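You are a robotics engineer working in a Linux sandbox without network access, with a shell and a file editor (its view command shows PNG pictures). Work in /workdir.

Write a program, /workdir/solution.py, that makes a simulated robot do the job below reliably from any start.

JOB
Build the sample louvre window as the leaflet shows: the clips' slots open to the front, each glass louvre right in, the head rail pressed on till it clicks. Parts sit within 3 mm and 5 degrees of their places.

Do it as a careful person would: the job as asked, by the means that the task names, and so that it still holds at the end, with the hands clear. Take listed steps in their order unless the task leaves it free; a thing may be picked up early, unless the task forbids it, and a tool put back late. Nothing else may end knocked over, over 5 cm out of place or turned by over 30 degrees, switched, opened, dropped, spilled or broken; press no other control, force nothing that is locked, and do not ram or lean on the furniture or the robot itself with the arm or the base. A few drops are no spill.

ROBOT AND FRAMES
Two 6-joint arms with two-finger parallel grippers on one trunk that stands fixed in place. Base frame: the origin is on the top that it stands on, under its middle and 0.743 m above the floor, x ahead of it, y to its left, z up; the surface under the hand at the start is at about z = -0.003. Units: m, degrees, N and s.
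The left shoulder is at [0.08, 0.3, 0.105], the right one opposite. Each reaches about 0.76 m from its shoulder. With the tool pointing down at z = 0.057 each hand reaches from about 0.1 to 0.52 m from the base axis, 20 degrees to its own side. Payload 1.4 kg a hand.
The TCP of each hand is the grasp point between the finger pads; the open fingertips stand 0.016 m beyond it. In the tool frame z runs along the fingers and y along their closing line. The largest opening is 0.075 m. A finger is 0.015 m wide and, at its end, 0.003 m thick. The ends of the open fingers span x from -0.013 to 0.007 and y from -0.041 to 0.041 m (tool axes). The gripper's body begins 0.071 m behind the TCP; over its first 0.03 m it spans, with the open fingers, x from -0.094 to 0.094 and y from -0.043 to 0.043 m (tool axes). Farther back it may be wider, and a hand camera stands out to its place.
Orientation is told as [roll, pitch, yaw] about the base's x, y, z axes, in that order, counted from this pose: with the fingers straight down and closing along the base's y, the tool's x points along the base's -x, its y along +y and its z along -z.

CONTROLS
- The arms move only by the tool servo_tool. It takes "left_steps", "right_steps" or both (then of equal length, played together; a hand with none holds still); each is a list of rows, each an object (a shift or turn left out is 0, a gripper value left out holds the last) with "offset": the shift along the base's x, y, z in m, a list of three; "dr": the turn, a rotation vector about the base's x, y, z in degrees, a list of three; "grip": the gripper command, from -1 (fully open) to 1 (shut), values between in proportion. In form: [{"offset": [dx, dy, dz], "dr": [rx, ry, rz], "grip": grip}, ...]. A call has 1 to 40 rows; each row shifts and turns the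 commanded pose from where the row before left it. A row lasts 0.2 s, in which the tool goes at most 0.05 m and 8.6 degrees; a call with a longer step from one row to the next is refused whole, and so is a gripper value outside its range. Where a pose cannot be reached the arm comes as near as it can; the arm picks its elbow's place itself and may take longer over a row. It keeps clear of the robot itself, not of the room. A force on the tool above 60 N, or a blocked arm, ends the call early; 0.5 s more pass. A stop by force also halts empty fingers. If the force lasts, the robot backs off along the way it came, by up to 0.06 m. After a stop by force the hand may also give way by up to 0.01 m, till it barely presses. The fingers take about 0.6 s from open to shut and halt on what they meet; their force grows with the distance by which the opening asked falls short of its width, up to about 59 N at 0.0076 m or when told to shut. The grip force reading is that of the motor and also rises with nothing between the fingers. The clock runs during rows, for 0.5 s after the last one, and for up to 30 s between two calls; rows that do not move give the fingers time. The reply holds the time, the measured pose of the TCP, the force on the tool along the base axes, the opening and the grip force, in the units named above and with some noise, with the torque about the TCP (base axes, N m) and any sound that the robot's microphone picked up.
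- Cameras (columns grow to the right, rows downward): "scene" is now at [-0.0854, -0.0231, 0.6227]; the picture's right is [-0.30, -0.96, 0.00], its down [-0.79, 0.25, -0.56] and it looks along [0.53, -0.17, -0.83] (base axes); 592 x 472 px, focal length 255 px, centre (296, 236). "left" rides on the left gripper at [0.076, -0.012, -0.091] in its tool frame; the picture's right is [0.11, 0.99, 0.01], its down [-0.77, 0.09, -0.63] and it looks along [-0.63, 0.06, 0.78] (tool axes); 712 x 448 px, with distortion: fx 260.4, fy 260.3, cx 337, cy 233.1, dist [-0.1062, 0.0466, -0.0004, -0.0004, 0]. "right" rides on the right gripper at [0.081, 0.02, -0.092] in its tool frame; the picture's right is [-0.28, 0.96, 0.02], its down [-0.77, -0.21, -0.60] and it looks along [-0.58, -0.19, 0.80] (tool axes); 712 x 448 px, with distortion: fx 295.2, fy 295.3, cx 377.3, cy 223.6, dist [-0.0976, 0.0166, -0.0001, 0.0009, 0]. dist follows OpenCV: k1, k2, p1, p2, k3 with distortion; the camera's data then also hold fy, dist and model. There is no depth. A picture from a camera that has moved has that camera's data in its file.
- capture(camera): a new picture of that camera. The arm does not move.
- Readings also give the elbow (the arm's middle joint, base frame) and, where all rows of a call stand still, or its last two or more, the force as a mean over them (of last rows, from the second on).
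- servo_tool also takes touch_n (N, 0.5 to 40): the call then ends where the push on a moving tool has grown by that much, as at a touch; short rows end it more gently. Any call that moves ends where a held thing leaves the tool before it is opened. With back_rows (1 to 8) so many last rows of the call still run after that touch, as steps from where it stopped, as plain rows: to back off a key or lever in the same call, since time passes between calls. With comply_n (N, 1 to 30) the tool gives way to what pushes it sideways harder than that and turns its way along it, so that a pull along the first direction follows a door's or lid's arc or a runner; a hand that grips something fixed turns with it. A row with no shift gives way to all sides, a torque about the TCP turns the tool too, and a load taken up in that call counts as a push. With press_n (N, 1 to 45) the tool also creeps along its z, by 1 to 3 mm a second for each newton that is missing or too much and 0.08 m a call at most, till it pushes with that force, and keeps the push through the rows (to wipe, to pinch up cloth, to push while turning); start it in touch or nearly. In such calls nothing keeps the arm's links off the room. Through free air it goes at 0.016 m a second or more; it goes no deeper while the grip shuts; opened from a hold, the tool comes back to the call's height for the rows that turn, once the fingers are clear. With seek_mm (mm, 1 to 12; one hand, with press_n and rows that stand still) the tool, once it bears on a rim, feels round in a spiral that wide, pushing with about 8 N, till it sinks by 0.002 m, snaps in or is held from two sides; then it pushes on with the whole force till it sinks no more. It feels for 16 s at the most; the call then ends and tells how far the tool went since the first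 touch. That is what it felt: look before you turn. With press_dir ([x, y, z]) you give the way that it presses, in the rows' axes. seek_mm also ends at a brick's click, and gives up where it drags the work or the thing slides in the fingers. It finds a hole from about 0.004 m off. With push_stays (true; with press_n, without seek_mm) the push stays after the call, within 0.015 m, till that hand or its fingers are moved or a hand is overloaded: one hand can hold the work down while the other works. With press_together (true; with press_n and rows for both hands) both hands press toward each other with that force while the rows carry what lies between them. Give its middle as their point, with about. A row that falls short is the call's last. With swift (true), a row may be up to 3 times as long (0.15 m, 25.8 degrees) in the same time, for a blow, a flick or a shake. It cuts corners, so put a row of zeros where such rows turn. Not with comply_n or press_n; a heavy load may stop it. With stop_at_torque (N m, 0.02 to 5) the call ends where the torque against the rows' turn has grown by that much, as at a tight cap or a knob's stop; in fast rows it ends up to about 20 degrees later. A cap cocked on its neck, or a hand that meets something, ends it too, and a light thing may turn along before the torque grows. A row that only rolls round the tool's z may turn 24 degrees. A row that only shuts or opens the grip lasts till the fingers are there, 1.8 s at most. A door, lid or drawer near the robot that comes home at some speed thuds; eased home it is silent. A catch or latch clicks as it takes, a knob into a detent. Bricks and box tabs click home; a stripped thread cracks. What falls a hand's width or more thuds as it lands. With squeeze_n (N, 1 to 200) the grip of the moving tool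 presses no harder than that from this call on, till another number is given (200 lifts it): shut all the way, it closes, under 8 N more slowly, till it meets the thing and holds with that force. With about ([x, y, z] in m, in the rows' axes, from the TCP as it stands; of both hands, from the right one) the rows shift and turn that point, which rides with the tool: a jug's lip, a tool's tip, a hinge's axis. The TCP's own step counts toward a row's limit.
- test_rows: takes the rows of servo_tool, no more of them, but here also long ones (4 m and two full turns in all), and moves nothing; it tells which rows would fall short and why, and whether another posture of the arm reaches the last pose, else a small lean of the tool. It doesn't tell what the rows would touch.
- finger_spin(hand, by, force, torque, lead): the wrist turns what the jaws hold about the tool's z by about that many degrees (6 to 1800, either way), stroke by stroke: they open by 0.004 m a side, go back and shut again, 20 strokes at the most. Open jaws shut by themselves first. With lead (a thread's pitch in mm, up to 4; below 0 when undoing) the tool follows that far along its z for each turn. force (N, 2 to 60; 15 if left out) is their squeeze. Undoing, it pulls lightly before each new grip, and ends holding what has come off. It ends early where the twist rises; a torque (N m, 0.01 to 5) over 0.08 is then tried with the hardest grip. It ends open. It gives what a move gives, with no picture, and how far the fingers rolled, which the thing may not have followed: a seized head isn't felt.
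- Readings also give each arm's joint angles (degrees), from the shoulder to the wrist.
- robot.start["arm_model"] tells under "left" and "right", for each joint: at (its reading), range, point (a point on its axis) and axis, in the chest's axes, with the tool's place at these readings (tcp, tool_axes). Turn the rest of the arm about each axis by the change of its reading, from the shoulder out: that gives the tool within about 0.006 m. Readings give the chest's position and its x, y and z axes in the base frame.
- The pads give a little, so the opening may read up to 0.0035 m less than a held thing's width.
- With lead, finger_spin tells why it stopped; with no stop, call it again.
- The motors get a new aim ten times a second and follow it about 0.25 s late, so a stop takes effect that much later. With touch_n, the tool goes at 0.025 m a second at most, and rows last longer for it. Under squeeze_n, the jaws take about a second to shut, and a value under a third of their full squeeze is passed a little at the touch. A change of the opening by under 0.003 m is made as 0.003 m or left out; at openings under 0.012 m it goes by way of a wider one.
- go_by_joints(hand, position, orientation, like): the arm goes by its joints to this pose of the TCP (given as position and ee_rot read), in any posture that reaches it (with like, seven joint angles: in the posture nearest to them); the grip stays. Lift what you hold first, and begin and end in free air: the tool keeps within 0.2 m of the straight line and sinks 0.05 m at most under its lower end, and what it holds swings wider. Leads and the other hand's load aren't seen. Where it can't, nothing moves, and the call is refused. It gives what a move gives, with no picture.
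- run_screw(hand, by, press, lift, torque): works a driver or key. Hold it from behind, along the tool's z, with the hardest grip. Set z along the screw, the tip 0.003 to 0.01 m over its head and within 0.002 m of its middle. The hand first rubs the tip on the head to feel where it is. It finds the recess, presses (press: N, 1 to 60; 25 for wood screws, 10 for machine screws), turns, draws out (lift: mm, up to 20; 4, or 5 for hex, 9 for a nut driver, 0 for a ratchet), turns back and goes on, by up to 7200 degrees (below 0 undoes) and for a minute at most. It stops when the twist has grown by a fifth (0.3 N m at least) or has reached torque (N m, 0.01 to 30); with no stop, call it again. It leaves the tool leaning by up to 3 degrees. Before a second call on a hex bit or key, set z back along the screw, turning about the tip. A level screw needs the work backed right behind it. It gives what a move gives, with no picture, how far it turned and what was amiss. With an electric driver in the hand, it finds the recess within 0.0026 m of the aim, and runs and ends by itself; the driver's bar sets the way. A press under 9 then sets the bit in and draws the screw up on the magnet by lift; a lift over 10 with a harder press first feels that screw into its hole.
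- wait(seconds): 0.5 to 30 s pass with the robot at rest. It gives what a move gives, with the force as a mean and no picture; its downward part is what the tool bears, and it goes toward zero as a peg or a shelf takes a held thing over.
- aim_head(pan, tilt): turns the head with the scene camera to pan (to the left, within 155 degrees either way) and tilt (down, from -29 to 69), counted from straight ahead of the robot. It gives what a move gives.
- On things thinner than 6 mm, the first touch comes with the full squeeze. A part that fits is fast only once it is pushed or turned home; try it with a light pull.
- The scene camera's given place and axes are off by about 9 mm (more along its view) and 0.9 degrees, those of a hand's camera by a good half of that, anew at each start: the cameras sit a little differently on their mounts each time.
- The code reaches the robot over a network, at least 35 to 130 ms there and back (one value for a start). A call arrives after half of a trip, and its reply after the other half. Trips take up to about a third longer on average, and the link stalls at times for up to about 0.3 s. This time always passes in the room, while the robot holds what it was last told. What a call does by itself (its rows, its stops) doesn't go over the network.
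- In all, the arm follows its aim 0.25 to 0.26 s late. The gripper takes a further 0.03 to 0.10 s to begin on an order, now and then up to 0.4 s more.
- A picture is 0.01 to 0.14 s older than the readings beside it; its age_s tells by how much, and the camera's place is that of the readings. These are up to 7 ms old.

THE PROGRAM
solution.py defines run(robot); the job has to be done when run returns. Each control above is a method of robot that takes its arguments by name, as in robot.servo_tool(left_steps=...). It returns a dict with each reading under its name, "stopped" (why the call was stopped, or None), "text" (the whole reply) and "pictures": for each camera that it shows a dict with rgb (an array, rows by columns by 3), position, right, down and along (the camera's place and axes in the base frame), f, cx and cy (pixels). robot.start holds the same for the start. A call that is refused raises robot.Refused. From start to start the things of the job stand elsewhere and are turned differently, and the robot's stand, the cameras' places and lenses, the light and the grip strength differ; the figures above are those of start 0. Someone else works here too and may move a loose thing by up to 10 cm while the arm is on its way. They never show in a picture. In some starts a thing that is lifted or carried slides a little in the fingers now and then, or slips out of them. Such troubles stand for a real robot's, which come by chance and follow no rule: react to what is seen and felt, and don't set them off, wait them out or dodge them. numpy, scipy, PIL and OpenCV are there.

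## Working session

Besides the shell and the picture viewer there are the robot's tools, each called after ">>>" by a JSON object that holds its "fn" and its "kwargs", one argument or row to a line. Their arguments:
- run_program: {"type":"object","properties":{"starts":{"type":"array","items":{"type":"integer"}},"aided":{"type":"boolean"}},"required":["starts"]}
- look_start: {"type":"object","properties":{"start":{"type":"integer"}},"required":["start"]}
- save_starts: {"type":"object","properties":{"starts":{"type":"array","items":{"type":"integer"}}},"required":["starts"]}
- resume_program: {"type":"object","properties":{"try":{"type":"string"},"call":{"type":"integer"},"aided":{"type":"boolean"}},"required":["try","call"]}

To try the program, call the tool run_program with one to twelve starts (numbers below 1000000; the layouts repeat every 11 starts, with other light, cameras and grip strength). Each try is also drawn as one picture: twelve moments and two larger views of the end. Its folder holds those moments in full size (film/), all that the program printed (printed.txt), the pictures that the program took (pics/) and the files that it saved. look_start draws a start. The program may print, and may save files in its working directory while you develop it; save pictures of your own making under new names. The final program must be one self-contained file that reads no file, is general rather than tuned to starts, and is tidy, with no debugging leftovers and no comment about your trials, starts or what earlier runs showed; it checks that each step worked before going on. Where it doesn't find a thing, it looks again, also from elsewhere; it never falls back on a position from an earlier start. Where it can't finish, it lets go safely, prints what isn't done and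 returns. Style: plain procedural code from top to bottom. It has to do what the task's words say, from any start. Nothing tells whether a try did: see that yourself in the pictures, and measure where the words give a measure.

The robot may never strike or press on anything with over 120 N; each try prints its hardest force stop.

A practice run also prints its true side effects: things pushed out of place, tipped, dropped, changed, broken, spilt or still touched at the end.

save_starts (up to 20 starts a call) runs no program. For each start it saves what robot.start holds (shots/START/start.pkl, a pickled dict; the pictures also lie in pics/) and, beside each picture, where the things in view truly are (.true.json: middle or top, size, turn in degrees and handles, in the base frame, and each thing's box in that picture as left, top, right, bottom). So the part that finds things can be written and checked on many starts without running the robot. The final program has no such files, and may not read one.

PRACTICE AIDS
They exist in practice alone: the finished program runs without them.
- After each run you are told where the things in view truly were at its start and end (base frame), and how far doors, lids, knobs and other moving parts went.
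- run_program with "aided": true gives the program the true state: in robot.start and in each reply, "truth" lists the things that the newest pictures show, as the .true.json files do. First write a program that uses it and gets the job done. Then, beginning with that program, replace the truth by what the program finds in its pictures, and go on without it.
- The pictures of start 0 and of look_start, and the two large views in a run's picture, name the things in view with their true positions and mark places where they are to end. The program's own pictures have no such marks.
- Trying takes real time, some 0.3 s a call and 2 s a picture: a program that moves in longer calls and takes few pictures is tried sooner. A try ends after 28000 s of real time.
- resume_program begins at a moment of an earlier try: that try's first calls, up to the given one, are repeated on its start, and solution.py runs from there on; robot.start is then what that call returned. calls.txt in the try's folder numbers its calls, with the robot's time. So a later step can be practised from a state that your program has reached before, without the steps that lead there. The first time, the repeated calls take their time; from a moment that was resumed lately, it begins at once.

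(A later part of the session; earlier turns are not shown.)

```bash
cd /workdir && cat src/c.py
```

```text
# ------------------------------------------------------------------ seeing


def take(arm):
    """A picture from that hand (or, for None, the head), with its edges and colours."""
    name = arm.name if arm else "scene"
    picture = W.robot.capture(camera=name)["pictures"][name]
    lens = np.array([[picture["f"], 0, picture["cx"]],
                     [0, picture.get("fy", picture["f"]), picture["cy"]], [0, 0, 1]])
    rgb = np.ascontiguousarray(picture["rgb"], np.uint8)
    maps = cv2.initUndistortRectifyMap(lens, np.array(picture.get("dist", np.zeros(5))), None, lens,
                                       rgb.shape[1::-1], cv2.CV_32FC1)
    rgb = cv2.remap(rgb, *maps, cv2.INTER_CUBIC, borderMode=cv2.BORDER_REPLICATE)
    shot = SimpleNamespace(arm=arm, at=read_camera(picture), lens=lens, last=np.array(rgb.shape[1::-1]) - 1,
                           tone=cv2.GaussianBlur(np.sqrt(rgb + np.float32(8)), (0, 0), 0.6))
    if arm:
        moved(arm, shot.at @ inv(arm.mount))

    soft = cv2.GaussianBlur(shot.tone, (0, 0), 0.6)
    gx, gy = cv2.Sobel(soft, -1, 1, 0), cv2.Sobel(soft, -1, 0, 1)
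    angle = np.arctan2(2 * (gx * gy).sum(2), (gx * gx - gy * gy).sum(2)) / 2
    strength = np.sqrt((gx * gx + gy * gy).sum(2)) * 125
    faint = float(np.clip(1.6 * np.median(strength), 130, 260))
    edges = cv2.Canny(np.int16(strength * np.cos(angle)), np.int16(strength * np.sin(angle)),
                      faint, 1.7 * faint, L2gradient=True) > 0
    shot.faint = faint / 1000
    shot.to_edge = np.array([
        cv2.distanceTransform(np.uint8(~edges | (abs(np.sin(angle - a)) > 0.28)), cv2.DIST_L2, 3)
        for a in np.arange(12) * np.pi / 12])

    r, g, b = 2 * np.log(soft).transpose(2, 0, 1)
    hue = np.dstack([r - g, g - b])
    ahead = pixels(shot, apply(inv(camera(shot)), grid(range(100, 600, 15), range(-400, 50, 15), 0)))
    ahead = np.r_[ahead[in_picture(shot, ahead)], [shot.last / 2]]
    hue -= np.median(lookup(shot, hue, ahead), 0)
    table = np.clip(2 - norm(hue * (10, 6), axis=2), 0, 1)
    grey = np.clip(np.minimum(0.45 - abs(r - b), 0.3 - abs(r - g + 0.03)) / 0.15, 0, 1)
    ink = cv2.morphologyEx(g, cv2.MORPH_BLACKHAT, np.ones((25, 25)))
    shot.ink = cv2.GaussianBlur(np.clip(ink / 0.4, 0, 1), (0, 0), 2.5)
    shot.colours = {"grey": (grey * (1 - table / 2), table)}
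    for colour, level in (("red", np.clip(hue[..., 0] - 0.25, r - g - 0.6, r - g - 0.3) / 0.25),
                          ("cyan", ((g + b) / 2 - r + 0.02) / 0.1)):
        shot.colours[colour] = np.clip(level, 0, 1), 1 - np.clip(level, 0, 1)
    return shot


def camera(shot, x=None):
    x = W.x if x is None else x
    at, i = (tool(shot.arm, x) @ shot.arm.mount, shot.arm.bracket) if shot.arm else (shot.at, W.head)
    return at @ pose(x[..., i[:3]], x[..., i[3:]])


def relative(shot, thing, x):
    """Pose of a thing before the camera, as if it had its nominal size."""
    m = inv(camera(shot, x)) @ place(thing, x)
    m[..., :3, 3] /= np.exp(x[..., thing.size, None])
    return m


def pixels(shot, points):
    return points[..., :2] / np.maximum(points[..., 2:], 1) * np.diag(shot.lens)[:2] + shot.lens[:2, 2]


def outline(shot, m, kind, which):
    """Pixels of a model's edge points, and the edges' normals there."""
    at = pixels(shot, apply(m, kind.points[which]))
    along = pixels(shot, apply(m, kind.points[which] + 0.1 * kind.directions[which])) - at
    return at, along[..., ::-1] * (1, -1) / (norm(along, axis=-1, keepdims=True) + 1e-9)


def lookup(shot, image, at, *layer):
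    u, v = np.moveaxis(np.clip(at + 0.5, 0, shot.last).astype(int), -1, 0)
    return image[(*layer, v, u)]


def in_picture(shot, at):
    return ((at > 3) & (at < shot.last - 3)).all(-1)


def nearness(shot, at, normals, reach):
    """1 on an edge that runs the same way, falling to 0 at so many pixels from it."""
    layer = np.round(np.arctan2(normals[..., 1], normals[..., 0]) * 12 / np.pi).astype(int) % 12
    near = np.maximum(1 - lookup(shot, shot.to_edge, at, layer) / reach, 0)
    return np.where(in_picture(shot, at), near, 0.2)


def covered(points, eye, but=(), arms=None):
    """Which points lie behind the arms, the head's pole or things other than these."""
    hidden = behind_balls(POLE[:-3, :3], POLE[:-3, 3] - 8, points, eye)
    for arm in W.arms if arms is None else arms:
        centres, radii = balls(arm, arm.q)
        hidden |= behind_balls(centres, radii + (0 if but and but[0].on is arm else 3), points, eye)
    for thing in W.things:
        if not among(thing, but):
            back, s = inv(place(thing)), size(thing)
            hidden |= behind_boxes(thing.kind.hull, apply(back, points) / s, apply(back, eye) / s)
    return hidden


def in_view(shot, thing, m):
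    """Indices of the edge points that the picture should show, some 3 pixels apart."""
    kind, lens = thing.kind, camera(shot)
    at = pixels(shot, apply(m, kind.points))
    i = np.flatnonzero(in_picture(shot, at) & (apply(m, kind.points)[:, 2] > 25))
    i = i[~behind_boxes(kind.boxes, kind.points[i], inv(m)[:3, 3])]
    i = i[np.unique(np.c_[at[i] // 3, kind.directions[i]], axis=0, return_index=True)[1]]
    return i[~covered(apply(lens, apply(m, kind.points[i]) * size(thing)), lens[:3, 3], [thing])]


def edge_offsets(shot, at, normals, reach):
    """Offset and strength of the best edge along each normal, to a fraction of a pixel."""
    steps = np.arange(-reach - 1, reach + 1.1, 0.5)
    across = at[:, None] + steps[:, None] * normals[:, None]
    profile = sum(cv2.remap(shot.tone, np.float32(across + side * normals[:, None, ::-1] * (1, -1)), None,
                            cv2.INTER_CUBIC, borderMode=cv2.BORDER_REPLICATE) for side in (-1.3, 0, 1.3)) / 3
    slope = norm(profile[:, 2:] - profile[:, :-2], axis=2)
    steps, a, b, c = steps[2:-2], slope[:, :-2], slope[:, 1:-1], slope[:, 2:]
    merit = ((b >= a) & (b > c) & (b > shot.faint)) * np.minimum(b, 0.8) * np.exp(-0.85 * (steps / reach) ** 2)
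    best = np.arange(len(at)), merit.argmax(1)
    a, b, c = a[best], b[best], c[best]
    return steps[best[1]] + (a - c) / 4 / np.minimum(a - 2 * b + c, -1e-6), b * (merit[best] > 0)


def rough_fit(shot, kind, m, cov, which):
    """Searches the poses that the uncertainty allows for the one nearest to the edges."""
    which = W.random.permutation(which)[:200]
    at, normals = outline(shot, m, kind, which)
    root, tries = np.linalg.cholesky(cov), W.random.normal(size=(2000, 6))
    spread = np.median(norm(outline(shot, plus(m, tries[:30] @ root.T), kind, which)[0] - at, axis=2))
    if spread < 1.5:
        return m
    tries = tries[:int(200 * spread)]
    for reach in np.geomspace(np.clip(spread, 3, 12), 2, int(np.clip(spread, 5, 12))):
        at = pixels(shot, apply(plus(m, tries @ root.T), kind.points[which]))
        merit = nearness(shot, at, normals, reach).mean(1) - 0.002 * (tries ** 2).sum(1)
        best = tries[np.argsort(-merit)[:30]]
        scatter = W.random.normal(size=(390, 30)) @ (best - best.mean(0)) / 10
        tries = np.r_[best[:5], np.tile(best, (13, 1)) + scatter]
    return plus(m, root @ best[0])


def fit(shot, thing, expected, cov):
    """Lays a thing's edges on the picture. None if too little of it is in view."""
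    kind, which = thing.kind, in_view(shot, thing, expected)
    if len(which) < 25:
        return None
    m = rough_fit(shot, kind, expected, cov, which)
    which = in_view(shot, thing, m)
    if len(which) < 25:
        return None
    noise = (0.13 + (0.25 * shot.lens[0, 0] / norm(apply(m, kind.middle))) ** 2) * max(1, len(which) / 60) ** 0.75
    for reach in (3, 2, 2, 1.5):
        at, normals = outline(shot, m, kind, which)
        offsets, strength = edge_offsets(shot, at, normals, reach)
        nudged = pixels(shot, apply(plus(m, np.eye(6) / 100), kind.points[which]))
        slopes, step = ((nudged - at) * normals).sum(2) * 100, np.zeros(6)
        for _ in range(4):
            miss = offsets - step @ slopes
            weights = np.minimum(strength / 0.6, 1) ** 2 / (1 + (miss * 4 / reach) ** 2) / noise
            information = slopes * weights @ slopes.T
            step = np.linalg.solve(information + inv(cov),
                                   slopes @ (weights * offsets) - inv(cov) @ minus(m, expected))
        m = plus(m, step)
    miss = offsets - step @ slopes
    hits = (strength > 0) * np.exp(-(miss / 0.7) ** 2)
    ends = hits[kind.directions[which, 0] == 0]  # the long edges alone would also match a shifted thing
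    return SimpleNamespace(pose=m, information=information, pull=slopes @ (weights * miss), count=len(which),
                           match=min(hits.mean(), 0.1 + 1.2 * ends.mean() if len(ends) > 9 else 1))


def linearised(shot, thing, x):
    m = relative(shot, thing, x)
    return m, minus(relative(shot, thing, x + np.eye(len(x)) / 1000), m).T * 1000


MODEL_ERROR = np.diag(np.square([0.15, 0.15, 0.3, 0.1, 0.1, 0.1]))


def expect(shot, thing):
    """A thing's pose before the camera, its uncertainty, and how it hangs on the unknowns."""
    expected, slopes = linearised(shot, thing, W.x)
    return expected, slopes @ W.cov @ slopes.T + 4 * MODEL_ERROR, slopes


def observe(shot, thing, sigmas=None):
    """Corrects the estimate by one thing in a picture, allowing for a move of that size.

    True if the thing is there, False if it isn't, None if its place is out of view.
    """
    expected, cov, slopes = expect(shot, thing)
    found = fit(shot, thing, expected, cov)
    if found is None:
        return None
    if sigmas is not None:
        shifts = slopes[:, thing.index] * sigmas
        other = fit(shot, thing, expected, cov + shifts @ shifts.T)
        found = other if other and other.match > found.match + 0.1 else found
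    surprise = minus(found.pose, expected)
    surprise = surprise @ inv(cov) @ surprise
    trace(shot, thing, found, surprise)  # dev
    if found.match < (0.45 if surprise > 15 or sigmas is None else 0.38) or (surprise > 25 and sigmas is None):
        return False
    if surprise > 15 and sigmas is not None:
        doubt(thing, sigmas)

    soften = inv(np.eye(6) + found.information @ MODEL_ERROR)
    information, x = soften @ found.information, W.x
    for _ in range(3):
        m, slopes = linearised(shot, thing, x)
        gain = W.cov @ slopes.T @ inv(np.eye(6) + information @ slopes @ W.cov @ slopes.T)
        x = W.x + gain @ (soften @ found.pull + information @ (minus(found.pose, m) + slopes @ (x - W.x)))
    cov = W.cov - gain @ information @ slopes @ W.cov
    W.x, W.cov = x, (cov + cov.T) / 2
    return True


def resting(kind, spots, yaws, face=np.eye(4), scale=None):
    """Poses of a thing that lies on the table, turned onto that face."""
    low = apply(face, kind.corners)[:, 2].min() * (scale or size())
    return place(None) @ spin(Z, yaws, np.insert(np.asarray(spots, float), 2, -low, -1)) @ face


def tint(shot, kind, face, scale, tries):
    """How well the colours on and round a thing fit, for each try (x, y, yaw)."""
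    m = inv(camera(shot)) @ spin(Z, tries[:, 2], tries * (1, 1, 0))
    core = apply(resting(kind, (0, 0), 0, face, scale), kind.core * scale)
    on, beside = (lookup(shot, colour, pixels(shot, apply(m, points))).mean(1)
                  for colour, points in zip(shot.colours[kind.colour], (core, kind.halo * scale)))
    return on * (0.3 + 0.7 * beside)


def likeness(shot, kind, face, scale, tries, reach):
    """How well edges and colours fit, for each try (x, y, yaw)."""
    m = inv(camera(shot)) @ resting(kind, tries[:, :2], tries[:, 2], face, scale)
    m[:, :3, 3] /= scale
    which = np.linspace(0, len(kind.points) - 1, 150).astype(int)
    eyes = inv(m)[:, :3, 3]
    _, first, group = np.unique(np.round(eyes / norm(eyes, axis=1)[:, None] * 5) @ (1, 11, 121),
                                return_index=True, return_inverse=True)
    shown = np.array([~behind_boxes(kind.boxes, kind.points[which], eye) for eye in eyes[first]])[group]
    edges = (nearness(shot, *outline(shot, m, kind, which), reach) * shown).sum(1) / (shown.sum(1) + 1)
    return edges * np.sqrt(tint(shot, kind, face, scale, tries))


def find(shot, kind, face=np.eye(4), scale=None, most=2):
    """The likeliest poses of things of this kind on the free table, with their likeness."""
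    scale, lens = scale or size(), camera(shot)
    step, turn, period = kind.spacing
    height = apply(resting(kind, (0, 0), 0, face, scale), kind.core[0] * scale)[2]
    points = grid(range(0, 860, step), range(-800, 360, step), height)
    at = pixels(shot, apply(inv(lens), points))
    points = points[in_picture(shot, at) & (lookup(shot, shot.colours[kind.colour][0], at) > 0.4)]
    points = points[room(points, 0) > 8]
    points = points[~covered(points, lens[:3, 3])]
    if not len(points):
        return []
    yaws = np.arange(0, period, turn)
    tries = points[:, None] - apply(spin(Z, yaws) @ face, kind.core[0] * scale)
    tries[..., 2] = yaws
    tries, results, what = tries.reshape(-1, 3), [], (shot, kind, face, scale)
    merit = np.concatenate([tint(*what, part) for part in np.array_split(tries, 10)])
    tries = tries[np.argsort(-merit)[:3000 * most]]
    merit = np.concatenate([likeness(*what, part, 4) for part in np.array_split(tries, most)])
    while len(tries) and len(results) < most:
        best = tries[merit.argmax()]
        far = norm(tries[:, :2] - best[:2], axis=1) > 34
        tries, merit = tries[far], merit[far]
        for width in (1, 0.5, 0.25):
            near = best + np.r_[[(0, 0, 0)], W.random.normal(size=(150, 3)) * (step, step, turn) * width]
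            rates = likeness(*what, near, 2.5)
            best = near[rates.argmax()]
        results.append((rates.max(), resting(kind, best[:2], best[2], face, scale)))
    return sorted(results, key=lambda result: -result[0])
```

```bash
cd /workdir && cat src/d.py
```

```text
# ------------------------------------------------------------------ moving

POLE = np.array([(0, 0, 20, 60), (0, 0, 55, 55)] + [(-z / 10, 0, z, 38) for z in range(100, 600, 35)], float)
PLATES = np.array([(-20, 70, -400, -200, -10, 22), (-20, 70, 200, 400, -10, 22)], float)
STIFFNESS = np.array([24, 24, 24, 3, 3, 3])  # N mm per square degree
FRICTION = np.array([0.17, 0.33, 0.3, 0.33, 0.25, 0.25])  # what each joint trails by as it moves
JOINT_COST = np.array([1, 1, 1, 0.6, 0.5, 0.25])


def room(centres, radii, skip=(), most=55):
    """Free space between each ball and the things on the table."""
    gap, radii = np.full(len(centres), float(most)), np.broadcast_to(radii, len(centres))
    for thing in W.things:
        if not among(thing, skip):
            at, s = place(thing), size(thing)
            near = norm(centres - apply(at, thing.kind.middle * s), axis=1) < thing.kind.radius * s + most + radii
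            if near.any():
                d = box_distance(thing.kind.hull * s, apply(inv(at), centres[near])) - radii[near]
                gap[near] = np.minimum(gap[near], d)
    return gap


def clearance(arm, q, width=None, skip=()):
    """Least free space round the arm and its load for each row of joint readings."""
    centres, radii = balls(arm, q, width)
    load = held(arm)
    if load and not among(load, skip):
        points = np.r_[load.kind.corners, load.kind.points[::8]] * size()
        carried = links(arm, q, W.x)[-1] @ inv(tool(arm)) @ place(load)
        centres = np.concatenate([centres, apply(carried, points)], 1)
        radii, skip = np.r_[radii, np.zeros(len(points))], (*skip, load)
    own = norm(centres[:, 19:, None] - centres[:, None, :7], axis=3) - radii[19:, None] - radii[:7]
    centres, radii, other = centres[:, 4:], radii[4:], other_arm(arm)
    fixed = np.r_[np.column_stack(balls(other, other.q)), POLE]
    flat, flat_radii = centres.reshape(-1, 3), np.tile(radii, len(q))
    boxes = np.r_[PLATES, [(W.unseen / 1.6, 1000, -1000, 1000, -100, W.unseen)]]
    gap = np.minimum.reduce([(cdist(flat, fixed[:, :3]) - fixed[:, 3]).min(1), box_distance(boxes, flat),
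                             flat[:, 2] - place(None)[2, 3]]) - flat_radii
    gap = np.minimum(gap, room(flat, flat_radii, skip))
    return np.minimum(gap.reshape(len(q), -1).min(1), own.min((1, 2)))


def servo(arm, rows, **options):
    """Runs rows of the servo tool and takes in the readings. False if it was stopped."""
    reply = W.robot.servo_tool(**{arm.name + "_steps": rows}, **options)
    W.heard += str(reply.get("heard") or "")
    for each in W.arms:
        each.width, each.force = reply[each.name + "_width"] * 1000, np.array(reply[each.name + "_force"])
        moved(each, read_tool(reply, each.name))
    if reply["stopped"] or any("out of reach" in key for key in reply):
        arm.command = read_tool(reply, arm.name)
        return False
    return True


def send(arm, commands, still=1, **options):
    """Runs the tool through commanded poses and some rows of standing still."""
    poses = np.array([arm.command, *commands])
    steps = minus(poses[1:], poses[:-1]) if len(commands) else []
    rows = [{"offset": (s[:3] / 1000).tolist(), "dr": s[3:].tolist()} for s in steps]
    rows += [{"offset": [0, 0, 0]}] * still
    arm.command = poses[-1]
    return all(servo(arm, rows[i:i + 40], **options) for i in range(0, len(rows), 40))


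def set_opening(arm, width):
    for _ in range(3):
        if servo(arm, [{"grip": float(np.clip(1 - width / 37.5, -1, 1))}]):
            return


def line(a, b, step=25.0, turn=6.0):
    d = minus(b, a)
    count = int(max(norm(d[:3]) / step, norm(d[3:]) / turn)) + 1
    return plus(a, np.outer(np.arange(1, count + 1) / count, d))


def give(arm, q, point):
    """How far each joint gives way to one newton that pushes this point of the tool upward."""
    heights = np.array([apply(chain(arm, q + d)[-1], point)[2] for d in np.eye(7, 6)])
    return (heights[:6] - heights[6]) / STIFFNESS


def order(arm, q):
    """The tool command for these joint readings, allowing for the sag under the hand's load."""
    load = held(arm)
    if load:
        q = q + load.kind.weight * size() ** 3 * give(arm, q, load.pose[:3, 3])
    return chain(arm, np.minimum(q + arm.trim, HIGHEST - 0.5))[-1]


def follow(arm, way, **options):
    """Takes the arm through these joint readings, leading each joint by what it trails by."""
    commands, lead = [arm.command], np.zeros(6)
    for q, change in zip(way, np.diff(np.r_[[arm.q], way], axis=0)):
        lead = np.clip(lead + change / 0.15, -1, 1)
        commands += list(line(commands[-1], order(arm, q + lead * FRICTION), 45, 8.3))
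    return send(arm, commands[1:], **options)


def glide(arm, *targets, step=25.0, **options):
    """Moves the tool along straight lines."""
    poses = [tool(arm)]
    for target in targets:
        poses += list(line(poses[-1], target, step, min(step, 6)))
    return follow(arm, solve(arm, np.array(poses[1:])), **options)


def settle(arm, target, tolerance=1.5, rounds=3):
    """After a move to a target in free air: adds to the commands what the soft joints fall short by."""
    for left in range(rounds, -1, -1):
        miss = minus(target, tool(arm))
        arm.trim = arm.trim + 0.4 * np.clip(solve(arm, target) - arm.q, -1.5, 1.5)
        if not left or max(norm(miss[:3]), 1.5 * norm(miss[3:])) < tolerance:
            return
        glide(arm, target, step=4)


def between(a, b, step):
    return np.linspace(a, b, int(norm((b - a) * JOINT_COST) / step) + 2)


def route(arm, goal, gap):
    """Corners of a free way in joint space, or None."""
    start = arm.q
    ends = np.array([start, goal])
    need = min(gap, clearance(arm, ends).min() - 2)
    if clearance(arm, between(start, goal, 2)).min() > need:
        return ends
    share = np.clip(W.random.uniform(-0.3, 1.3, (600, 4)), 0, 1)
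    share[::2, 1:3] = share[::2, :1]
    nodes = start + share[:, [0, 1, 1, 1, 2, 2]] * (goal - start)
    nodes[:, 1:5] += share[:, 3:] ** 2 * (resting_joints(arm) - nodes)[:, 1:5]
    nodes += W.random.normal((0, -0.6, -0.3, -0.5, 0, 0), 1, (600, 6)) * W.random.uniform(2, 25, (600, 1))
    nodes = nodes[leeway(nodes) > 4]
    nodes = nodes[abs(angles(arm, chain(arm, nodes)[-1]) - nodes).max(1) < 1]
    nodes = np.r_[ends, nodes[clearance(arm, nodes) > gap + 3]]
    cost, free = cdist(nodes * JOINT_COST, nodes * JOINT_COST) + 5, set()
    for _ in range(400):
        before = dijkstra(cost, indices=1, return_predecessors=True)[1]
        if before[0] < 0:
            break
        way = [0]
        while way[-1] != 1:
            way.append(before[way[-1]])
        for a, b in zip(way, way[1:]):
            if (a, b) not in free and clearance(arm, between(nodes[a], nodes[b], 2)).min() <= need:
                cost[a, b] = cost[b, a] = np.inf
                cost[max(a, b)] += 3
                break
            free.add((a, b))
        else:
            return nodes[way]
    return None


def travel(arm, goal):
    """Takes the arm to these joint readings, round whatever is in the way."""
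    way = next((w for w in (route(arm, goal, gap) for gap in (22, 22, 16, 10)) if w is not None), None)
    if way is None or leeway(goal) < 0:
        return False
    if not follow(arm, np.concatenate([between(a, b, 4)[1:] for a, b in zip(way, way[1:])]), still=2):
        return False
    arm.trim = arm.trim + 0.6 * np.clip(goal - arm.q, -1.5, 1.5)
    return True


def aloft(arm, bearing, reach, height, tilt):
    """A tool pose in the arm's own upright plane, with the fingers tilted outward."""
    return spin(Z, bearing, arm.shoulder * (1, 1, 0)) @ spin(Y, 180 - tilt, (reach, 0, height))


def resting_joints(arm):
    return solve(arm, aloft(arm, 5 if arm is W.right else -15, 260, 360, 52))


def rest(arm):
    return travel(arm, resting_joints(arm))


def look(arm, target, distance, side=Z, cone=50, thing=None, whim=5, across=0 * X):
    """A picture of a point, taken by that hand from about that distance and side, or None."""
    lenses = pose(turn=Rotation.random(6000, W.random).as_rotvec(degrees=True))
    back = apply(lenses, (0, 0.25, -0.97))
    off = np.degrees(np.arccos(np.clip(back @ side / norm(side), -1, 1)))
    lenses[:, :3, 3] = target + back * distance * W.random.uniform(0.9, 1.15, (len(back), 1))
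    q = solve(arm, lenses @ inv(arm.mount))
    cost = norm((q - arm.q) * JOINT_COST, axis=1) / 2 + off + whim * W.random.random(len(q))
    ranks = np.argsort(cost + 150 * abs(lenses[:, :3, 1] @ across))
    for i in ranks[((leeway(q) > 4) & (off < cone))[ranks]][:150]:
        if clearance(arm, q[[i]])[0] > 25 and not covered(
                target + grid((-10, 10), (-10, 10), 10), lenses[i, :3, 3], whole(thing), [other_arm(arm)]).any():
            if travel(arm, q[i]):
                return take(arm)
    return None
```

```bash
cd /workdir && cat src/f.py
```

```text
# ------------------------------------------------------------------ picking and placing


def width_across(thing, grip):
    """Width of a thing between the fingers."""
    body = grid(*thing.kind.hull[-1].reshape(3, 2))
    return np.ptp(body @ grip[:3, 1]) * size()


def opening_for(thing, grip):
    return min(75, width_across(thing, grip) + 22)


def scaled(m):
    m = np.array(m)
    m[..., :3, 3] *= size()
    return m


def before(arm, m, distance=45):
    """Where the tool stands before it goes in to grip; high up, the wrist has to lean outward."""
    m = pose(Z * distance / 2) @ m @ pose(-Z * distance * 0.7)
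    for _ in range(distance // 15):
        q = solve(arm, m)
        lean = np.clip(q[..., 3:4] - 82, 0, 8) * -0.8
        m = plus(m, np.concatenate([0 * q[..., :3], apply(spin(Z, q[..., 0]), Y) * lean], -1))
    return m


def ease(arm, thing, at, grips):
    """Free space for each grip on a thing at that pose; below zero if it can't be had."""
    poses = at @ grips
    gap = np.full(len(poses), -1.0)
    i = np.flatnonzero(poses[:, 2, 2] < -0.4)
    for back in (0, 45):
        i = i[leeway(solve(arm, before(arm, poses[i], back))) > 3] if len(i) else i
    gap[i] = 20
    for back in (0, 22, 45):
        if len(i):
            free = clearance(arm, solve(arm, before(arm, poses[i], back)), opening_for(thing, grips[0]), [thing])
            gap[i] = np.minimum(gap[i], free - 2)
            i = i[gap[i] > 0]
    return gap


def check(arm, *things, sigmas=None):
    """Takes a picture with that hand and says whether all these things are where they should be."""
    shot = take(arm)
    return all([observe(shot, t, SLIP if is_arm(t.on) else loose(4, 3) if sigmas is None else sigmas)
                for t in things])


SLIP = np.array([3, 0.5, 3, 1, 6, 1])


def holds(arm, thing):
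    return abs(arm.width - width_across(thing, inv(thing.pose))) < 4


def above(arm, m):
    """Where the tool takes a thing that it lifts: straight up, if it can."""
    return pose(Z * 40) @ m if leeway(solve(arm, pose(Z * 40) @ m)) > 3 else before(arm, m)


def approach(arm, thing, grip, opening):
    """Takes the empty hand to a grip. False if there is no way or the thing isn't there."""
    set_opening(arm, opening)
    if not travel(arm, solve(arm, before(arm, place(thing) @ grip))):
        return False
    if not check(arm, thing):
        search(thing)
        return False
    target = place(thing) @ grip
    glide(arm, before(arm, target, 22), target, step=12)
    settle(arm, target, 2.5, 2)
    return True


def pick(arm, thing, grip):
    """Grips a thing and lifts it. False, with the hand empty, if that fails."""
    if not approach(arm, thing, grip, opening_for(thing, grip)):
        return False
    target, thing.home = place(thing) @ grip, (thing.on, inv(place(thing.on)) @ place(thing))
    set_opening(arm, 0)
    put(thing, arm, target @ inv(grip), (1.5, 1.5, 1.5, 1, 1.5, 1))
    thing.pose[1, 3] = inv(grip)[1, 3]
    note("picked", thing.kind.name, arm.width, minus(target, tool(arm)))  # dev
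    if holds(arm, thing) and thing is not W.frame:
        glide(arm, above(arm, target), step=10)
    if holds(arm, thing) and check(arm, thing):
        note("grip", minus(inv(tool(arm)) @ place(thing), inv(grip)))  # dev
        return True
    if holds(arm, thing):
        glide(arm, target, step=12)
    let_go(arm, thing, target @ inv(grip))
    return False


def carrying(arm, at):
    """The tool pose that brings what the hand holds to this pose."""
    return at @ inv(place(held(arm))) @ tool(arm)


def let_go(arm, thing, at):
    """Opens the hand on a thing that rests at that pose, backs off and sees where it is."""
    set_opening(arm, opening_for(thing, inv(thing.pose)))
    put(thing, thing.home[0], at, loose(3, 3))
    glide(arm, before(arm, tool(arm), 22), before(arm, tool(arm)), step=15)
    if not check(arm, thing, sigmas=loose(8, 10)):
        search(thing)


def set_down(arm, at):
    thing = held(arm)
    if not travel(arm, solve(arm, above(arm, carrying(arm, at)))):
        raise Trouble("no way to set down the " + thing.kind.name)
    check(arm, thing)
    glide(arm, pose(Z * 3) @ carrying(arm, at), step=12)
    settle(arm, carrying(arm, at), 1.5, 1)
    let_go(arm, thing, at)


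def free_spots(thing, avoid):
    """Places on the table with room for a thing, the handiest first, clear of these poses of the frame."""
    spots = grid(range(120, 640, 20), range(-560, 200, 20), 15)
    spots = spots[[cv2.pointPolygonTest(W.top, (x, y), True) > 30 for x, y, _ in spots]]
    gap = np.minimum(room(spots, 0, [thing], thing.kind.radius + 50), box_distance(PLATES, spots))
    for at in avoid:
        gap = np.minimum(gap, box_distance(FRAME.hull * size(), apply(inv(at), spots)) - 5)
    reach = norm((spots - W.right.shoulder)[:, :2], axis=1)
    cost, chosen = norm(spots - middle(thing), axis=1) / 12 + ((reach - 380) / 25) ** 2 - gap, []
    for i in np.argsort(cost):
        if gap[i] > 38 and all(norm(spots[i, :2] - c) > 60 for c in chosen):
            chosen.append(spots[i, :2])
    return chosen[:10]


def plan_move(thing, avoid):
    """First step (arm, grip, new pose) of the regrips that lead to one of the right hand's final grips."""
    grips, finals = scaled(thing.kind.grips), final_grips(thing.kind)
    bias = np.tile(np.linspace(0, 14, len(grips)), 2) + np.repeat([6, 0], len(grips))

    def options(at):
        return np.concatenate([ease(arm, thing, at, grips) for arm in W.arms])

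    now = options(place(thing))
    faces = thing.kind.faces[:1 if place(thing)[2, 2] > 0.9 else None]
    for spot in free_spots(thing, avoid) if now.max() > 0 else ():
        poses = np.concatenate([resting(thing.kind, spot, np.arange(0, 360, 20), face) for face in faces])
        value = np.array([ease(W.right, thing, at, finals).max() for at in poses])
        if value.max() <= 0:
            continue
        twist = [abs(solve(W.right, at @ finals)[:, 5]).min() for at in poses]
        value, best = np.where(value > 0, value - np.divide(twist, 8), -np.inf), []
        table = np.array([options(at) for at in poses])
        table = np.where(table > 0, table / 2 - bias / 2 - 30, -np.inf)
        for _ in range(4):
            onward = table + value[:, None]
            value = np.maximum(value, (table + onward.max(0)).max(1))
        onward += np.where(now > 0, now - bias, -np.inf)
        if np.isfinite(onward.max()):
            i, j = np.unravel_index(onward.argmax(), onward.shape)
            return W.arms[j // len(grips)], grips[j % len(grips)], poses[i]
    return None


def shift(thing, avoid=()):
    """Sets a thing down where it is better to take. False if no hand can do that."""
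    move = plan_move(thing, avoid)
    if move:
        arm, grip, at = move
        note("shift", thing.kind.name, thing.number, arm.name, middle(thing), at[:2, 3], yaw_of(at))  # dev
        if pick(arm, thing, grip):
            set_down(arm, at)
        if arm is W.left:
            rest(arm)
    return bool(move)


def plan_rake(thing, pinch):
    """Tool poses that pull a thing toward the right shoulder as far as there is room, or None."""
    arm, ways = W.right, []
    top = apply(place(thing), thing.kind.corners * size())[:, 2].max()
    outward = spin(Z, np.degrees(np.arctan2(*(middle(thing) - arm.shoulder)[1::-1])))
    tilts, rolls = grid(range(20, 72, 3), (0, 15, -15, 30, -30) if pinch else (0, 30, -30, 60, -60)).T
    hands = np.concatenate([outward @ spin(Z, swing) @ spin(Y, 180 - tilts) @ spin(Z, rolls, -15 * Z)
                            for swing in (0, 20, -20)])
    for x, beyond, veer in grid((-95, 95) if thing is W.rail else 0, (7, 0, -7) if pinch else (34, 26, 18, 10),
                                (0, -15, 15, -30, 30, -45, 45)):
        tip = apply(place(thing), (thing.kind.middle + x * X) * size()) + apply(outward, beyond * X)
        tip[2] = top - 10 * pinch
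        tips = apply(spin(Z, veer, tip) @ outward, grid(-np.arange(0, 200 if x else 100, 15), 0, 0))
        free = (room(tips * (1, 1, 0), 30, [thing]) > 0) & (norm(tips - arm.shoulder, axis=1) > 440)
        tips = tips[:3 + np.cumprod(free[3:]).sum()]
        slack = np.min([leeway(solve(arm, before(arm, pose(tip) @ hands, d))) for d in (0, 45)], 0)
        for hand in hands[slack > 3]:
            q = solve(arm, pose(tips) @ hand)
            gaps = np.where(leeway(q) > 3, clearance(arm, q, 70 * pinch, [thing]), 0)
            count = np.cumprod(gaps > 4).sum()
            if count > 2:
                merit = count + beyond + gaps[:count].min() - norm(tip - arm.shoulder) / 40 - abs(veer) / 30
                ways.append((merit, pose(tips[:count]) @ hand))
                if gaps[:count].min() > 12:
                    break
    return max(ways, key=lambda way: way[0])[1] if ways else None


def rake(thing):
    """Pulls a thing nearer that lies too far off: pinched at its top, or else hooked by its far edge."""
    arm = W.right
    for pinch in (False,) if thing is W.rail else (True, False):
        way = plan_rake(thing, pinch) if norm(middle(thing) - arm.shoulder) > 460 else None
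        if way is None:
            continue
        way = inv(place(thing)) @ way
        note("rake", thing.kind.name, pinch, middle(thing), len(way), way[0][:3, 3], solve(arm, place(thing) @ way[0]))  # dev
        if approach(arm, thing, way[0], 70 * pinch):
            way = place(thing) @ way
            set_opening(arm, 0)
            glide(arm, *(pose(Z * (0 if pinch else -14)) @ way), step=8)
            set_opening(arm, 75 * pinch)
            put(thing, None, pose((way[-1] - way[0])[:3, 3] * (1 if pinch else 0.6)) @ place(thing), loose(9, 9))
            glide(arm, pose(Z * 12) @ way[-1], before(arm, way[-1]), step=15)
            search(thing)
        return True
    return False


def fetch(things):
    """Gets one of the things into the right hand with one of its final grips."""
    W.site = place(W.frame)
    finals = final_grips(things[0].kind)
    for _ in range(12):
        gaps = np.array([ease(W.right, thing, place(thing), finals) for thing in things])
        if gaps.max() > 0:
            i, j = np.unravel_index(gaps.argmax(), gaps.shape)
            if pick(W.right, things[i], finals[j]):
                return things[i]
        else:
            things.sort(key=lambda t: norm(middle(t) - W.right.shoulder))
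            if not any(map(shift, things)) and not any(map(rake, things)):
                break
    raise Trouble("can't get hold of a " + things[0].kind.name)


# ------------------------------------------------------------------ the frame


def workable(poses, grips):
    """Those of the grips with which the right hand can hold a part at all these poses in the frame."""
    grips = scaled(grips)
    slack = np.min([leeway(solve(W.right, W.site @ at @ grips)) for at in poses], 0)
    return grips[slack >= min(5, slack.max())]


def clip_at(kind, height):
    """Pose in the frame of a clip whose underside is at that nominal height."""
    return scaled(spin(Z, 0 if kind is LEFT_CLIP else 180, (kind.side * CLIP_X, 0, height + CLIP_HEIGHT / 2)))


def leaning(kind, lean, gap, height):
    """Pose in the frame of a clip that leans on a corner of its foot, so far off the channel's corner."""
    corner = np.array([-17, -12 * kind.side, -20]) * size()
    tilt = pose(corner + (gap, kind.side * gap, height), (8 * kind.side * lean, -11 * lean, 0))
    return clip_at(kind, JAMB_TOP) @ tilt @ pose(-corner)


def final_grips(kind):
    """Across the part's width, with the hand leaning toward the right shoulder once it is in the frame."""
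    if kind is RAIL:
        grips = workable([spin(Z, 180, Z * (JAMB_TOP * size() + 35))], spin(Y, [156, 150, 144, 138], Z * 17))
        return np.r_[grips, spin(Z, 180) @ grips]
    turn, x = (180, 13) if kind is LEFT_CLIP else (0, 4)
    return workable([leaning(kind, lean, 2, 22) for lean in (0, 1)],
                    spin(Z, turn, (x, 0, 12)) @ spin(Y, np.arange(154, 130, -4)))


def frame_way():
    """Poses through which to slide the frame: in line with the right arm, its front to the left one."""
    start, ways = place(W.frame), []
    rim = np.r_[grid(range(-145, 146, 29), (-55, 0, 55), 10), grid((-125, 125), 0, (100, 200))] * size()
    small = spare(LEFT_CLIP, RIGHT_CLIP, RAIL)
    share = np.linspace(0, 1, 25)[:, None]
    for bearing, reach, dx, dy in grid(range(18, 39, 4), (330, 345, 360), (0, -40, 40), (0, 40, 80)):
        goal = resting(FRAME, apply(spin(Z, bearing, W.right.shoulder), X * reach)[:2], bearing + 180)
        way = pose(np.sin(share * np.pi) * (dx, dy, 0)) @ plus(start, share * minus(goal, start))
        points = apply(way, rim).reshape(-1, 3)
        gap = np.minimum(room(points, 0, small + whole(W.frame)), box_distance(PLATES, points)).min()
        front = room(apply(goal, rim), 0, small + whole(W.frame), 130).min()
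        swept = [t for t in small if box_distance(FRAME.hull * size(), apply(
            inv(way) @ place(t), t.kind.points[::10] * size()).reshape(-1, 3)).min() < 4]
        cost = 3 * max(0, 20 - gap) - front / 7 + 8 * len(swept) + abs(bearing - 29) / 2 + (abs(dx) + dy) / 20
        ways.append((cost, way, swept))
    return min(ways, key=lambda w: w[0])[1:]


def on_site(shift, turn):
    miss = minus(place(W.frame), W.site)
    return norm(miss[:2]) < shift and abs(miss[5]) < turn


def drag(way):
    """Slides the frame, held by a jamb, as far through these poses as one grip allows."""
    arm, frame = W.right, W.frame
    grips = scaled([spin(Z, yaw, (side * JAMB_X, 0, JAMB_TOP - 36)) @ spin(Y, 180 + tilt) for tilt, side, yaw
                    in grid((0, -12, 12, -24, 24, -36, 36, -50), (-1, 1), (0, 180, 90, 270))])
    fine = [(gap > 0) & (leeway(q) > 4) & (clearance(arm, q, 30, whole(frame)) > 8)
            for gap, q in zip(ease(arm, frame, place(frame), grips), (solve(arm, way @ grip) for grip in grips))]
    reached = np.cumprod(fine, 1).sum(1)
    note("drag", reached.max())  # dev
    if reached.max() < 2 or not pick(arm, frame, grips[reached.argmax()]):
        return
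    way, grip = way[:reached.max()], inv(way[0]) @ tool(arm)
    glide(arm, *(way[1:] @ grip), step=12)
    aim = way[-1]
    for _ in range(3):
        seen = observe(take(arm), frame, np.full(6, 4.0))
        miss = minus(way[-1], place(frame)) * (1, 1, 0, 0, 0, 1)
        note("dragged", seen, minus(way[-1], place(frame)))  # dev
        if not seen or max(norm(miss[:2]) / 8, abs(miss[5]) / 3) < 1:
            break
        aim = plus(aim, 0.8 * miss)
        glide(arm, aim @ grip, step=8)
    glide(arm, tool(arm))
    let_go(arm, frame, resting(FRAME, place(frame)[:2, 3], yaw_of(place(frame))))
    note("dragged", minus(place(frame), way[-1]))  # dev


def turn_frame():
    """Clears the way and slides the frame to where both hands can work on it."""
    for _ in range(6):
        way, swept = frame_way()
        W.site = way[-1]
        note("way", way[-1][:2, 3], yaw_of(way[0]), yaw_of(way[-1]), len(swept))  # dev
        for thing in swept:
            if thing is not W.rail:
                shift(thing, way)
        drag(way)
        if on_site(25, 7):
            return
    raise Trouble("the frame can't be turned toward the hands")
```

```bash
cd /workdir && cat src/g.py
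```

```text
# ------------------------------------------------------------------ building

NUDGE = np.array([3, 3, 0.3, 0.6, 0.1, 1])
SEATED = np.array([0.5, 0.5, 0.7, 1, 0.5, 0.7])


def watch(arm, point, side, whim=5):
    """Takes that hand to where it sees a point of the frame from one of the frame's sides."""
    at = place(W.frame)
    shots = (look(arm, apply(at, np.multiply(point, size())), distance, at[:3, :3] @ side, cone, W.frame, whim)
             for distance, cone in ((245, 35), (290, 50)))
    return next(filter(None, shots), None)


def measure(part):
    """Sees with both hands where the frame and the held part are. False if one of them is gone."""
    arm, frame_seen, part_seen = part.on, [], []
    for each in (arm, other_arm(arm)):
        shot = take(each)
        frame_seen.append(observe(shot, W.frame, NUDGE))
        part_seen.append(observe(shot, part, SLIP))
    return holds(arm, part) and any(part_seen) and part_seen[1] is not False and any(frame_seen)


def offset(part, at):
    """Shift and turn of a part against a pose in the frame, in that pose's axes."""
    return minus(inv(place(W.frame) @ at) @ place(part), np.eye(4))


def proud(part, at):
    """How far the worse end of a part stands out beyond a pose in the frame."""
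    miss = offset(part, at)
    note("proud", part.kind.name, miss)  # dev
    return miss[2] + np.radians(abs(miss[4])) * part.kind.corners[-1, 0] if norm(miss[:2]) < 7 else np.inf


def holding_at(part, at):
    """The tool pose that brings a held part to this pose in the frame."""
    return carrying(part.on, place(W.frame) @ at)


def face_outward(part, seat):
    """Of the two ways round that a held part fits its seat, takes the easier one for the arm."""
    ways = part.pose @ spin(Z, [0, 180])
    part.pose = ways[leeway(solve(part.on, place(W.frame) @ seat @ inv(ways))).argmax()]


def lead_in(part, ways, inside, *view):
    """Tries ways of poses in the frame, the first three by sight and the rest by feel, till a part is inside."""
    arm, name = part.on, part.kind.name
    if not travel(arm, solve(arm, holding_at(part, ways[0][0]))):
        raise Trouble("the " + name + " did not get to the frame")
    watch(other_arm(arm), *view)
    for far, near, nearest, *by_feel in ways:
        for at, tolerance in ((near, 3), (nearest, 1.3)):
            if not measure(part):
                raise Trouble("the " + name + " or the frame is out of place")
            glide(arm, holding_at(part, at), step=5)
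            settle(arm, holding_at(part, at), tolerance, 2)
        note("nearest", offset(part, nearest))  # dev
        glide(arm, *holding_at(part, np.repeat(by_feel, 4, 0)), step=2)
        if measure(part) and proud(part, inside) < 0:
            return
        if not holds(arm, part):
            set_opening(arm, opening_for(part, inv(part.pose)))
        glide(arm, pose(20 * (place(W.frame) @ inside)[:3, 2]) @ tool(arm), holding_at(part, far), step=4)
        settle(arm, holding_at(part, far), 3, 1)
    raise Trouble("the " + name + " does not go in")


def find_frame():
    if not any([observe(take(arm), W.frame, NUDGE) for arm in (*W.arms, None)]):
        search(W.frame)


def confirm(arm, part, side):
    """Sees with that hand, if need be from several places, that a part sits in its seat."""
    shot = take(arm)
    for attempt in range(7):
        if shot and observe(shot, W.frame, NUDGE) and observe(shot, part, 3 * SEATED):
            miss = offset(part, part.pose)
            note("seated", part.kind.name, miss)  # dev
            if norm(miss[:3]) < 3 and norm(miss[3:]) < 5:
                rest(W.left)
                return
            put(part, W.frame, place(W.frame) @ part.pose, SEATED)
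        rest(other_arm(arm))
        if attempt == 2:
            find_frame()
        shot = watch(arm, part.pose[:3, 3] / size(), side, 200)
    search(part)
    raise Trouble("the " + part.kind.name + " did not stay in its seat")


def fit_clip(kind, level):
    """Dips a corner of the clip's foot into the channel, slides it to the walls, stands it up and lowers it."""
    arm, height, clip = W.right, SILL_TOP + level * CLIP_HEIGHT, fetch(spare(kind))

    def at(lean, gap, rise, pull=0):
        # Under a downward push the soft wrist yields outward, away from the near jamb's back wall.
        return pose(X * pull * (kind is RIGHT_CLIP)) @ leaning(kind, lean, gap, rise)

    ways = [[at(0.7, 2, 25), at(1, gap, 9), at(1, gap, 5), at(1, gap, -3), at(1, gap, -10, 2),
             at(1, -1.5, -10, 5), at(0, -1.5, -11, 5), at(0, 0, -16)] for gap in (1.7, 1, 2.5, 0.3)]
    lead_in(clip, ways, clip_at(kind, JAMB_TOP - 6), (kind.side * CLIP_X, 0, 170), (0, -1, 0.5))
    down = holding_at(clip, [clip_at(kind, h) for h in range(JAMB_TOP - 24, height, -5)])
    free = clearance(arm, solve(arm, down), 60, [clip])
    glide(arm, *down[:max(2, np.cumprod(free > 5).sum())], step=6)
    set_opening(arm, 44 * size() + 15)
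    put(clip, W.frame, place(W.frame) @ clip_at(kind, height), SEATED)
    glide(arm, down[0], before(arm, pose(Z * 25) @ down[0], 30), step=15)
    confirm(W.left, clip, (-0.4 * kind.side, -1, 0.6))


def take_louvre():
    arm, grips = W.left, scaled(LOUVRE.grips)
    for _ in range(5):
        if held(arm):
            return held(arm)
        louvres = spare(LOUVRE)
        gaps = np.array([ease(arm, t, place(t), grips) for t in louvres])
        i, j = np.unravel_index(np.minimum(gaps, 5).argmax(), gaps.shape)
        if gaps.max() > 0:
            pick(arm, louvres[i], grips[j])
    raise Trouble("can't get hold of a louvre")


def fit_louvre(level):
    """Leads one corner of a louvre into the mouth of its slot, then the other, and pushes it right in."""
    arm, louvre, corner = W.left, take_louvre(), np.array([97.7, 0, -35]) * size()
    height = SILL_TOP + level * CLIP_HEIGHT
    seat = scaled(spin(X, 90 - SLOT_SLOPE, (0, 13.9, height + 5.7)) @ pose(Z * 35))
    face_outward(louvre, seat)

    def at(out, lead=0, gap=0, up=0, twist=0):
        turn = np.degrees(np.array([0, lead, -twist]) / (2 * corner[0]))
        return seat @ pose(corner + (-gap, up, out * size()), turn) @ pose(-corner)

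    ways = [[at(out, 14, gap, up) for out in (78, 62, 57, 44)]
            + [at(44, 14, gap, 4), at(37, 16, gap, 3), at(37, 16, -2, 0, -2.5), at(37, 7, -2, 0, -2.5),
               at(37, 7, -2, 0, 2.5), at(32, 0, -1, 0, 1.5)]
            for gap, up in ((2.5, -2.5), (3.5, -3.5), (2.5, -1.5), (4, -2.5))]
    lead_in(louvre, ways, at(39), (0, -35, height + 26), (0, -0.2, 1))
    for beyond in (4, 9, 15):
        glide(arm, holding_at(louvre, at(-beyond)), step=3)
        if not measure(louvre) or proud(louvre, seat) < 1.5:
            break
    home = tool(arm)
    put(louvre, W.frame, place(W.frame) @ seat, SEATED)
    glide(arm, home)
    set_opening(arm, 26)
    glide(arm, home @ pose(-55 * Z), step=12)
    confirm(W.right, louvre, (0, -0.3, 1))


def clicked():
    return "snap" in W.heard or "click" in W.heard


def press(arm, at, point, force):
    """Presses down with a point of the tool, ever harder till the rail clicks or that force is reached."""
    q = solve(arm, at)
    way = q - np.outer(np.arange(0, force + 5, 4), give(arm, q, point))
    for i in range(1, len(way)):
        if clicked() or arm.force[2] > force or not follow(arm, way[[i]], still=2):
            break
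    note("pressed", 4 * i, arm.force, minus(tool(arm), at))  # dev
    follow(arm, way[i - 1::-1])


def fit_rail():
    """Sets the head rail's plugs into the jambs and pushes them down to their catches."""
    arm, rail, seat = W.right, fetch([W.rail]), scaled(spin(Z, 180, Z * JAMB_TOP))
    face_outward(rail, seat)
    W.heard = ""
    ways = [seat @ pose([(0, 0, 32), (0, 0, 18), (x, 0, 14), (x, 0, 2), (0, 0, -4)]) for x in (0, -1.5, 1.5, -3)]
    lead_in(rail, ways, seat @ pose(Z * 8.5 * size()), (0, 0, 190), (0, -1, 0.3))
    press(arm, tool(arm), 10 * Z, 10)
    home = tool(arm)
    put(rail, W.frame, place(W.frame) @ seat @ pose(Z * (0 if clicked() else 1.5)), SEATED)
    glide(arm, home)
    set_opening(arm, 58)
    glide(arm, before(arm, home, 22), before(arm, home), step=12)
    confirm(W.left, rail, (0, -1, 0.3))


def press_rail_home():
    """Till the rail clicks, presses on its middle and its ends with the fingers as upright as they go."""
    arm = W.right
    for x in (0, 70, -50, 0):
        poses = place(W.frame) @ scaled(spin(Z, 180, (x, 0, JAMB_TOP + 17))) @ spin(Y, np.arange(170, 140, -2))
        poses = poses @ pose(-16 * Z)
        target = poses[np.minimum(leeway(solve(arm, poses)), 5).argmax()]
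        if not clicked() and travel(arm, solve(arm, before(arm, target))):
            if observe(take(arm), W.rail, SEATED) is False:
                raise Trouble("the frame is out of place")
            set_opening(arm, 12)
            glide(arm, pose(Z * 6) @ target, step=8)
            settle(arm, pose(Z * 6) @ target, 2, 2)
            press(arm, target, 16 * Z, 52)
            glide(arm, pose(Z * 6) @ target, before(arm, target), step=12)
    if not clicked():
        raise Trouble("the head rail does not click")
    put(W.rail, W.frame, place(W.frame) @ scaled(spin(Z, 180, Z * JAMB_TOP)), SEATED)
    confirm(W.left, W.rail, (0, -1, 0.3))


# ------------------------------------------------------------------ the job


def put_away(arm):
    """Sets down what a hand holds: where it was taken, or else on a free place."""
    thing = held(arm)
    places = [place(thing.home[0]) @ thing.home[1]]
    if thing.kind is not LOUVRE:
        places += [pose(np.r_[spot - places[0][:2, 3], 0]) @ places[0] for spot in free_spots(thing, ())]
    for at in places:
        if ease(arm, thing, at, (inv(place(thing)) @ tool(arm))[None])[0] > 0:
            return set_down(arm, at)
    raise Trouble("no room to set down the " + thing.kind.name)


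def recover():
    """After a step has failed: finds the frame and what was lost, and frees the hands for a new try."""
    lost = []
    for arm in W.arms:
        send(arm, [], still=3)
        thing = held(arm)
        if thing and not holds(arm, thing):
            put(thing, None, resting(thing.kind, middle(thing)[:2], 0), loose(4, 4))
            lost.append(thing)
        elif thing:
            observe(take(arm), thing, 3 * SLIP)
    find_frame()
    for thing in lost:
        search(thing)
    for arm in W.arms:
        if held(arm) and held(arm).kind is not LOUVRE:
            put_away(arm)
        rest(arm)
    if not on_site(25, 10):
        turn_frame()


def persist(step, *arguments):
    for _ in range(3):
        try:
            return step(*arguments)
        except Trouble as trouble:
            print("Trying again:", trouble)
            recover()
    return step(*arguments)


def give_up(trouble):
    missing = [t.kind.name for t in spare(LEFT_CLIP, RIGHT_CLIP, LOUVRE, RAIL)]
    print("The window is not finished: %s. Not fitted: %s." % (trouble, ", ".join(missing) or "see before"))
    for arm in W.arms:
        try:
            if held(arm):
                put_away(arm)
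        except (Trouble, Lost) as more:
            print("Still in the %s hand: %s." % (arm.name, more))


def run(robot):
    begin(robot)
    try:
        survey()
        checkpoint("survey")  # dev
        persist(turn_frame)
        checkpoint("frame")  # dev
        for level in range(4):
            for kind in (LEFT_CLIP, RIGHT_CLIP):
                persist(fit_clip, kind, level)
                checkpoint(kind.name[0].upper() + str(level))  # dev
            persist(fit_louvre, level)
            checkpoint("G" + str(level))  # dev
        persist(fit_rail)
        persist(press_rail_home)
        print("The window is built.")
    except (Trouble, Lost, robot.Refused) as trouble:
        give_up(trouble)
    for arm in W.arms:
        rest(arm)
```

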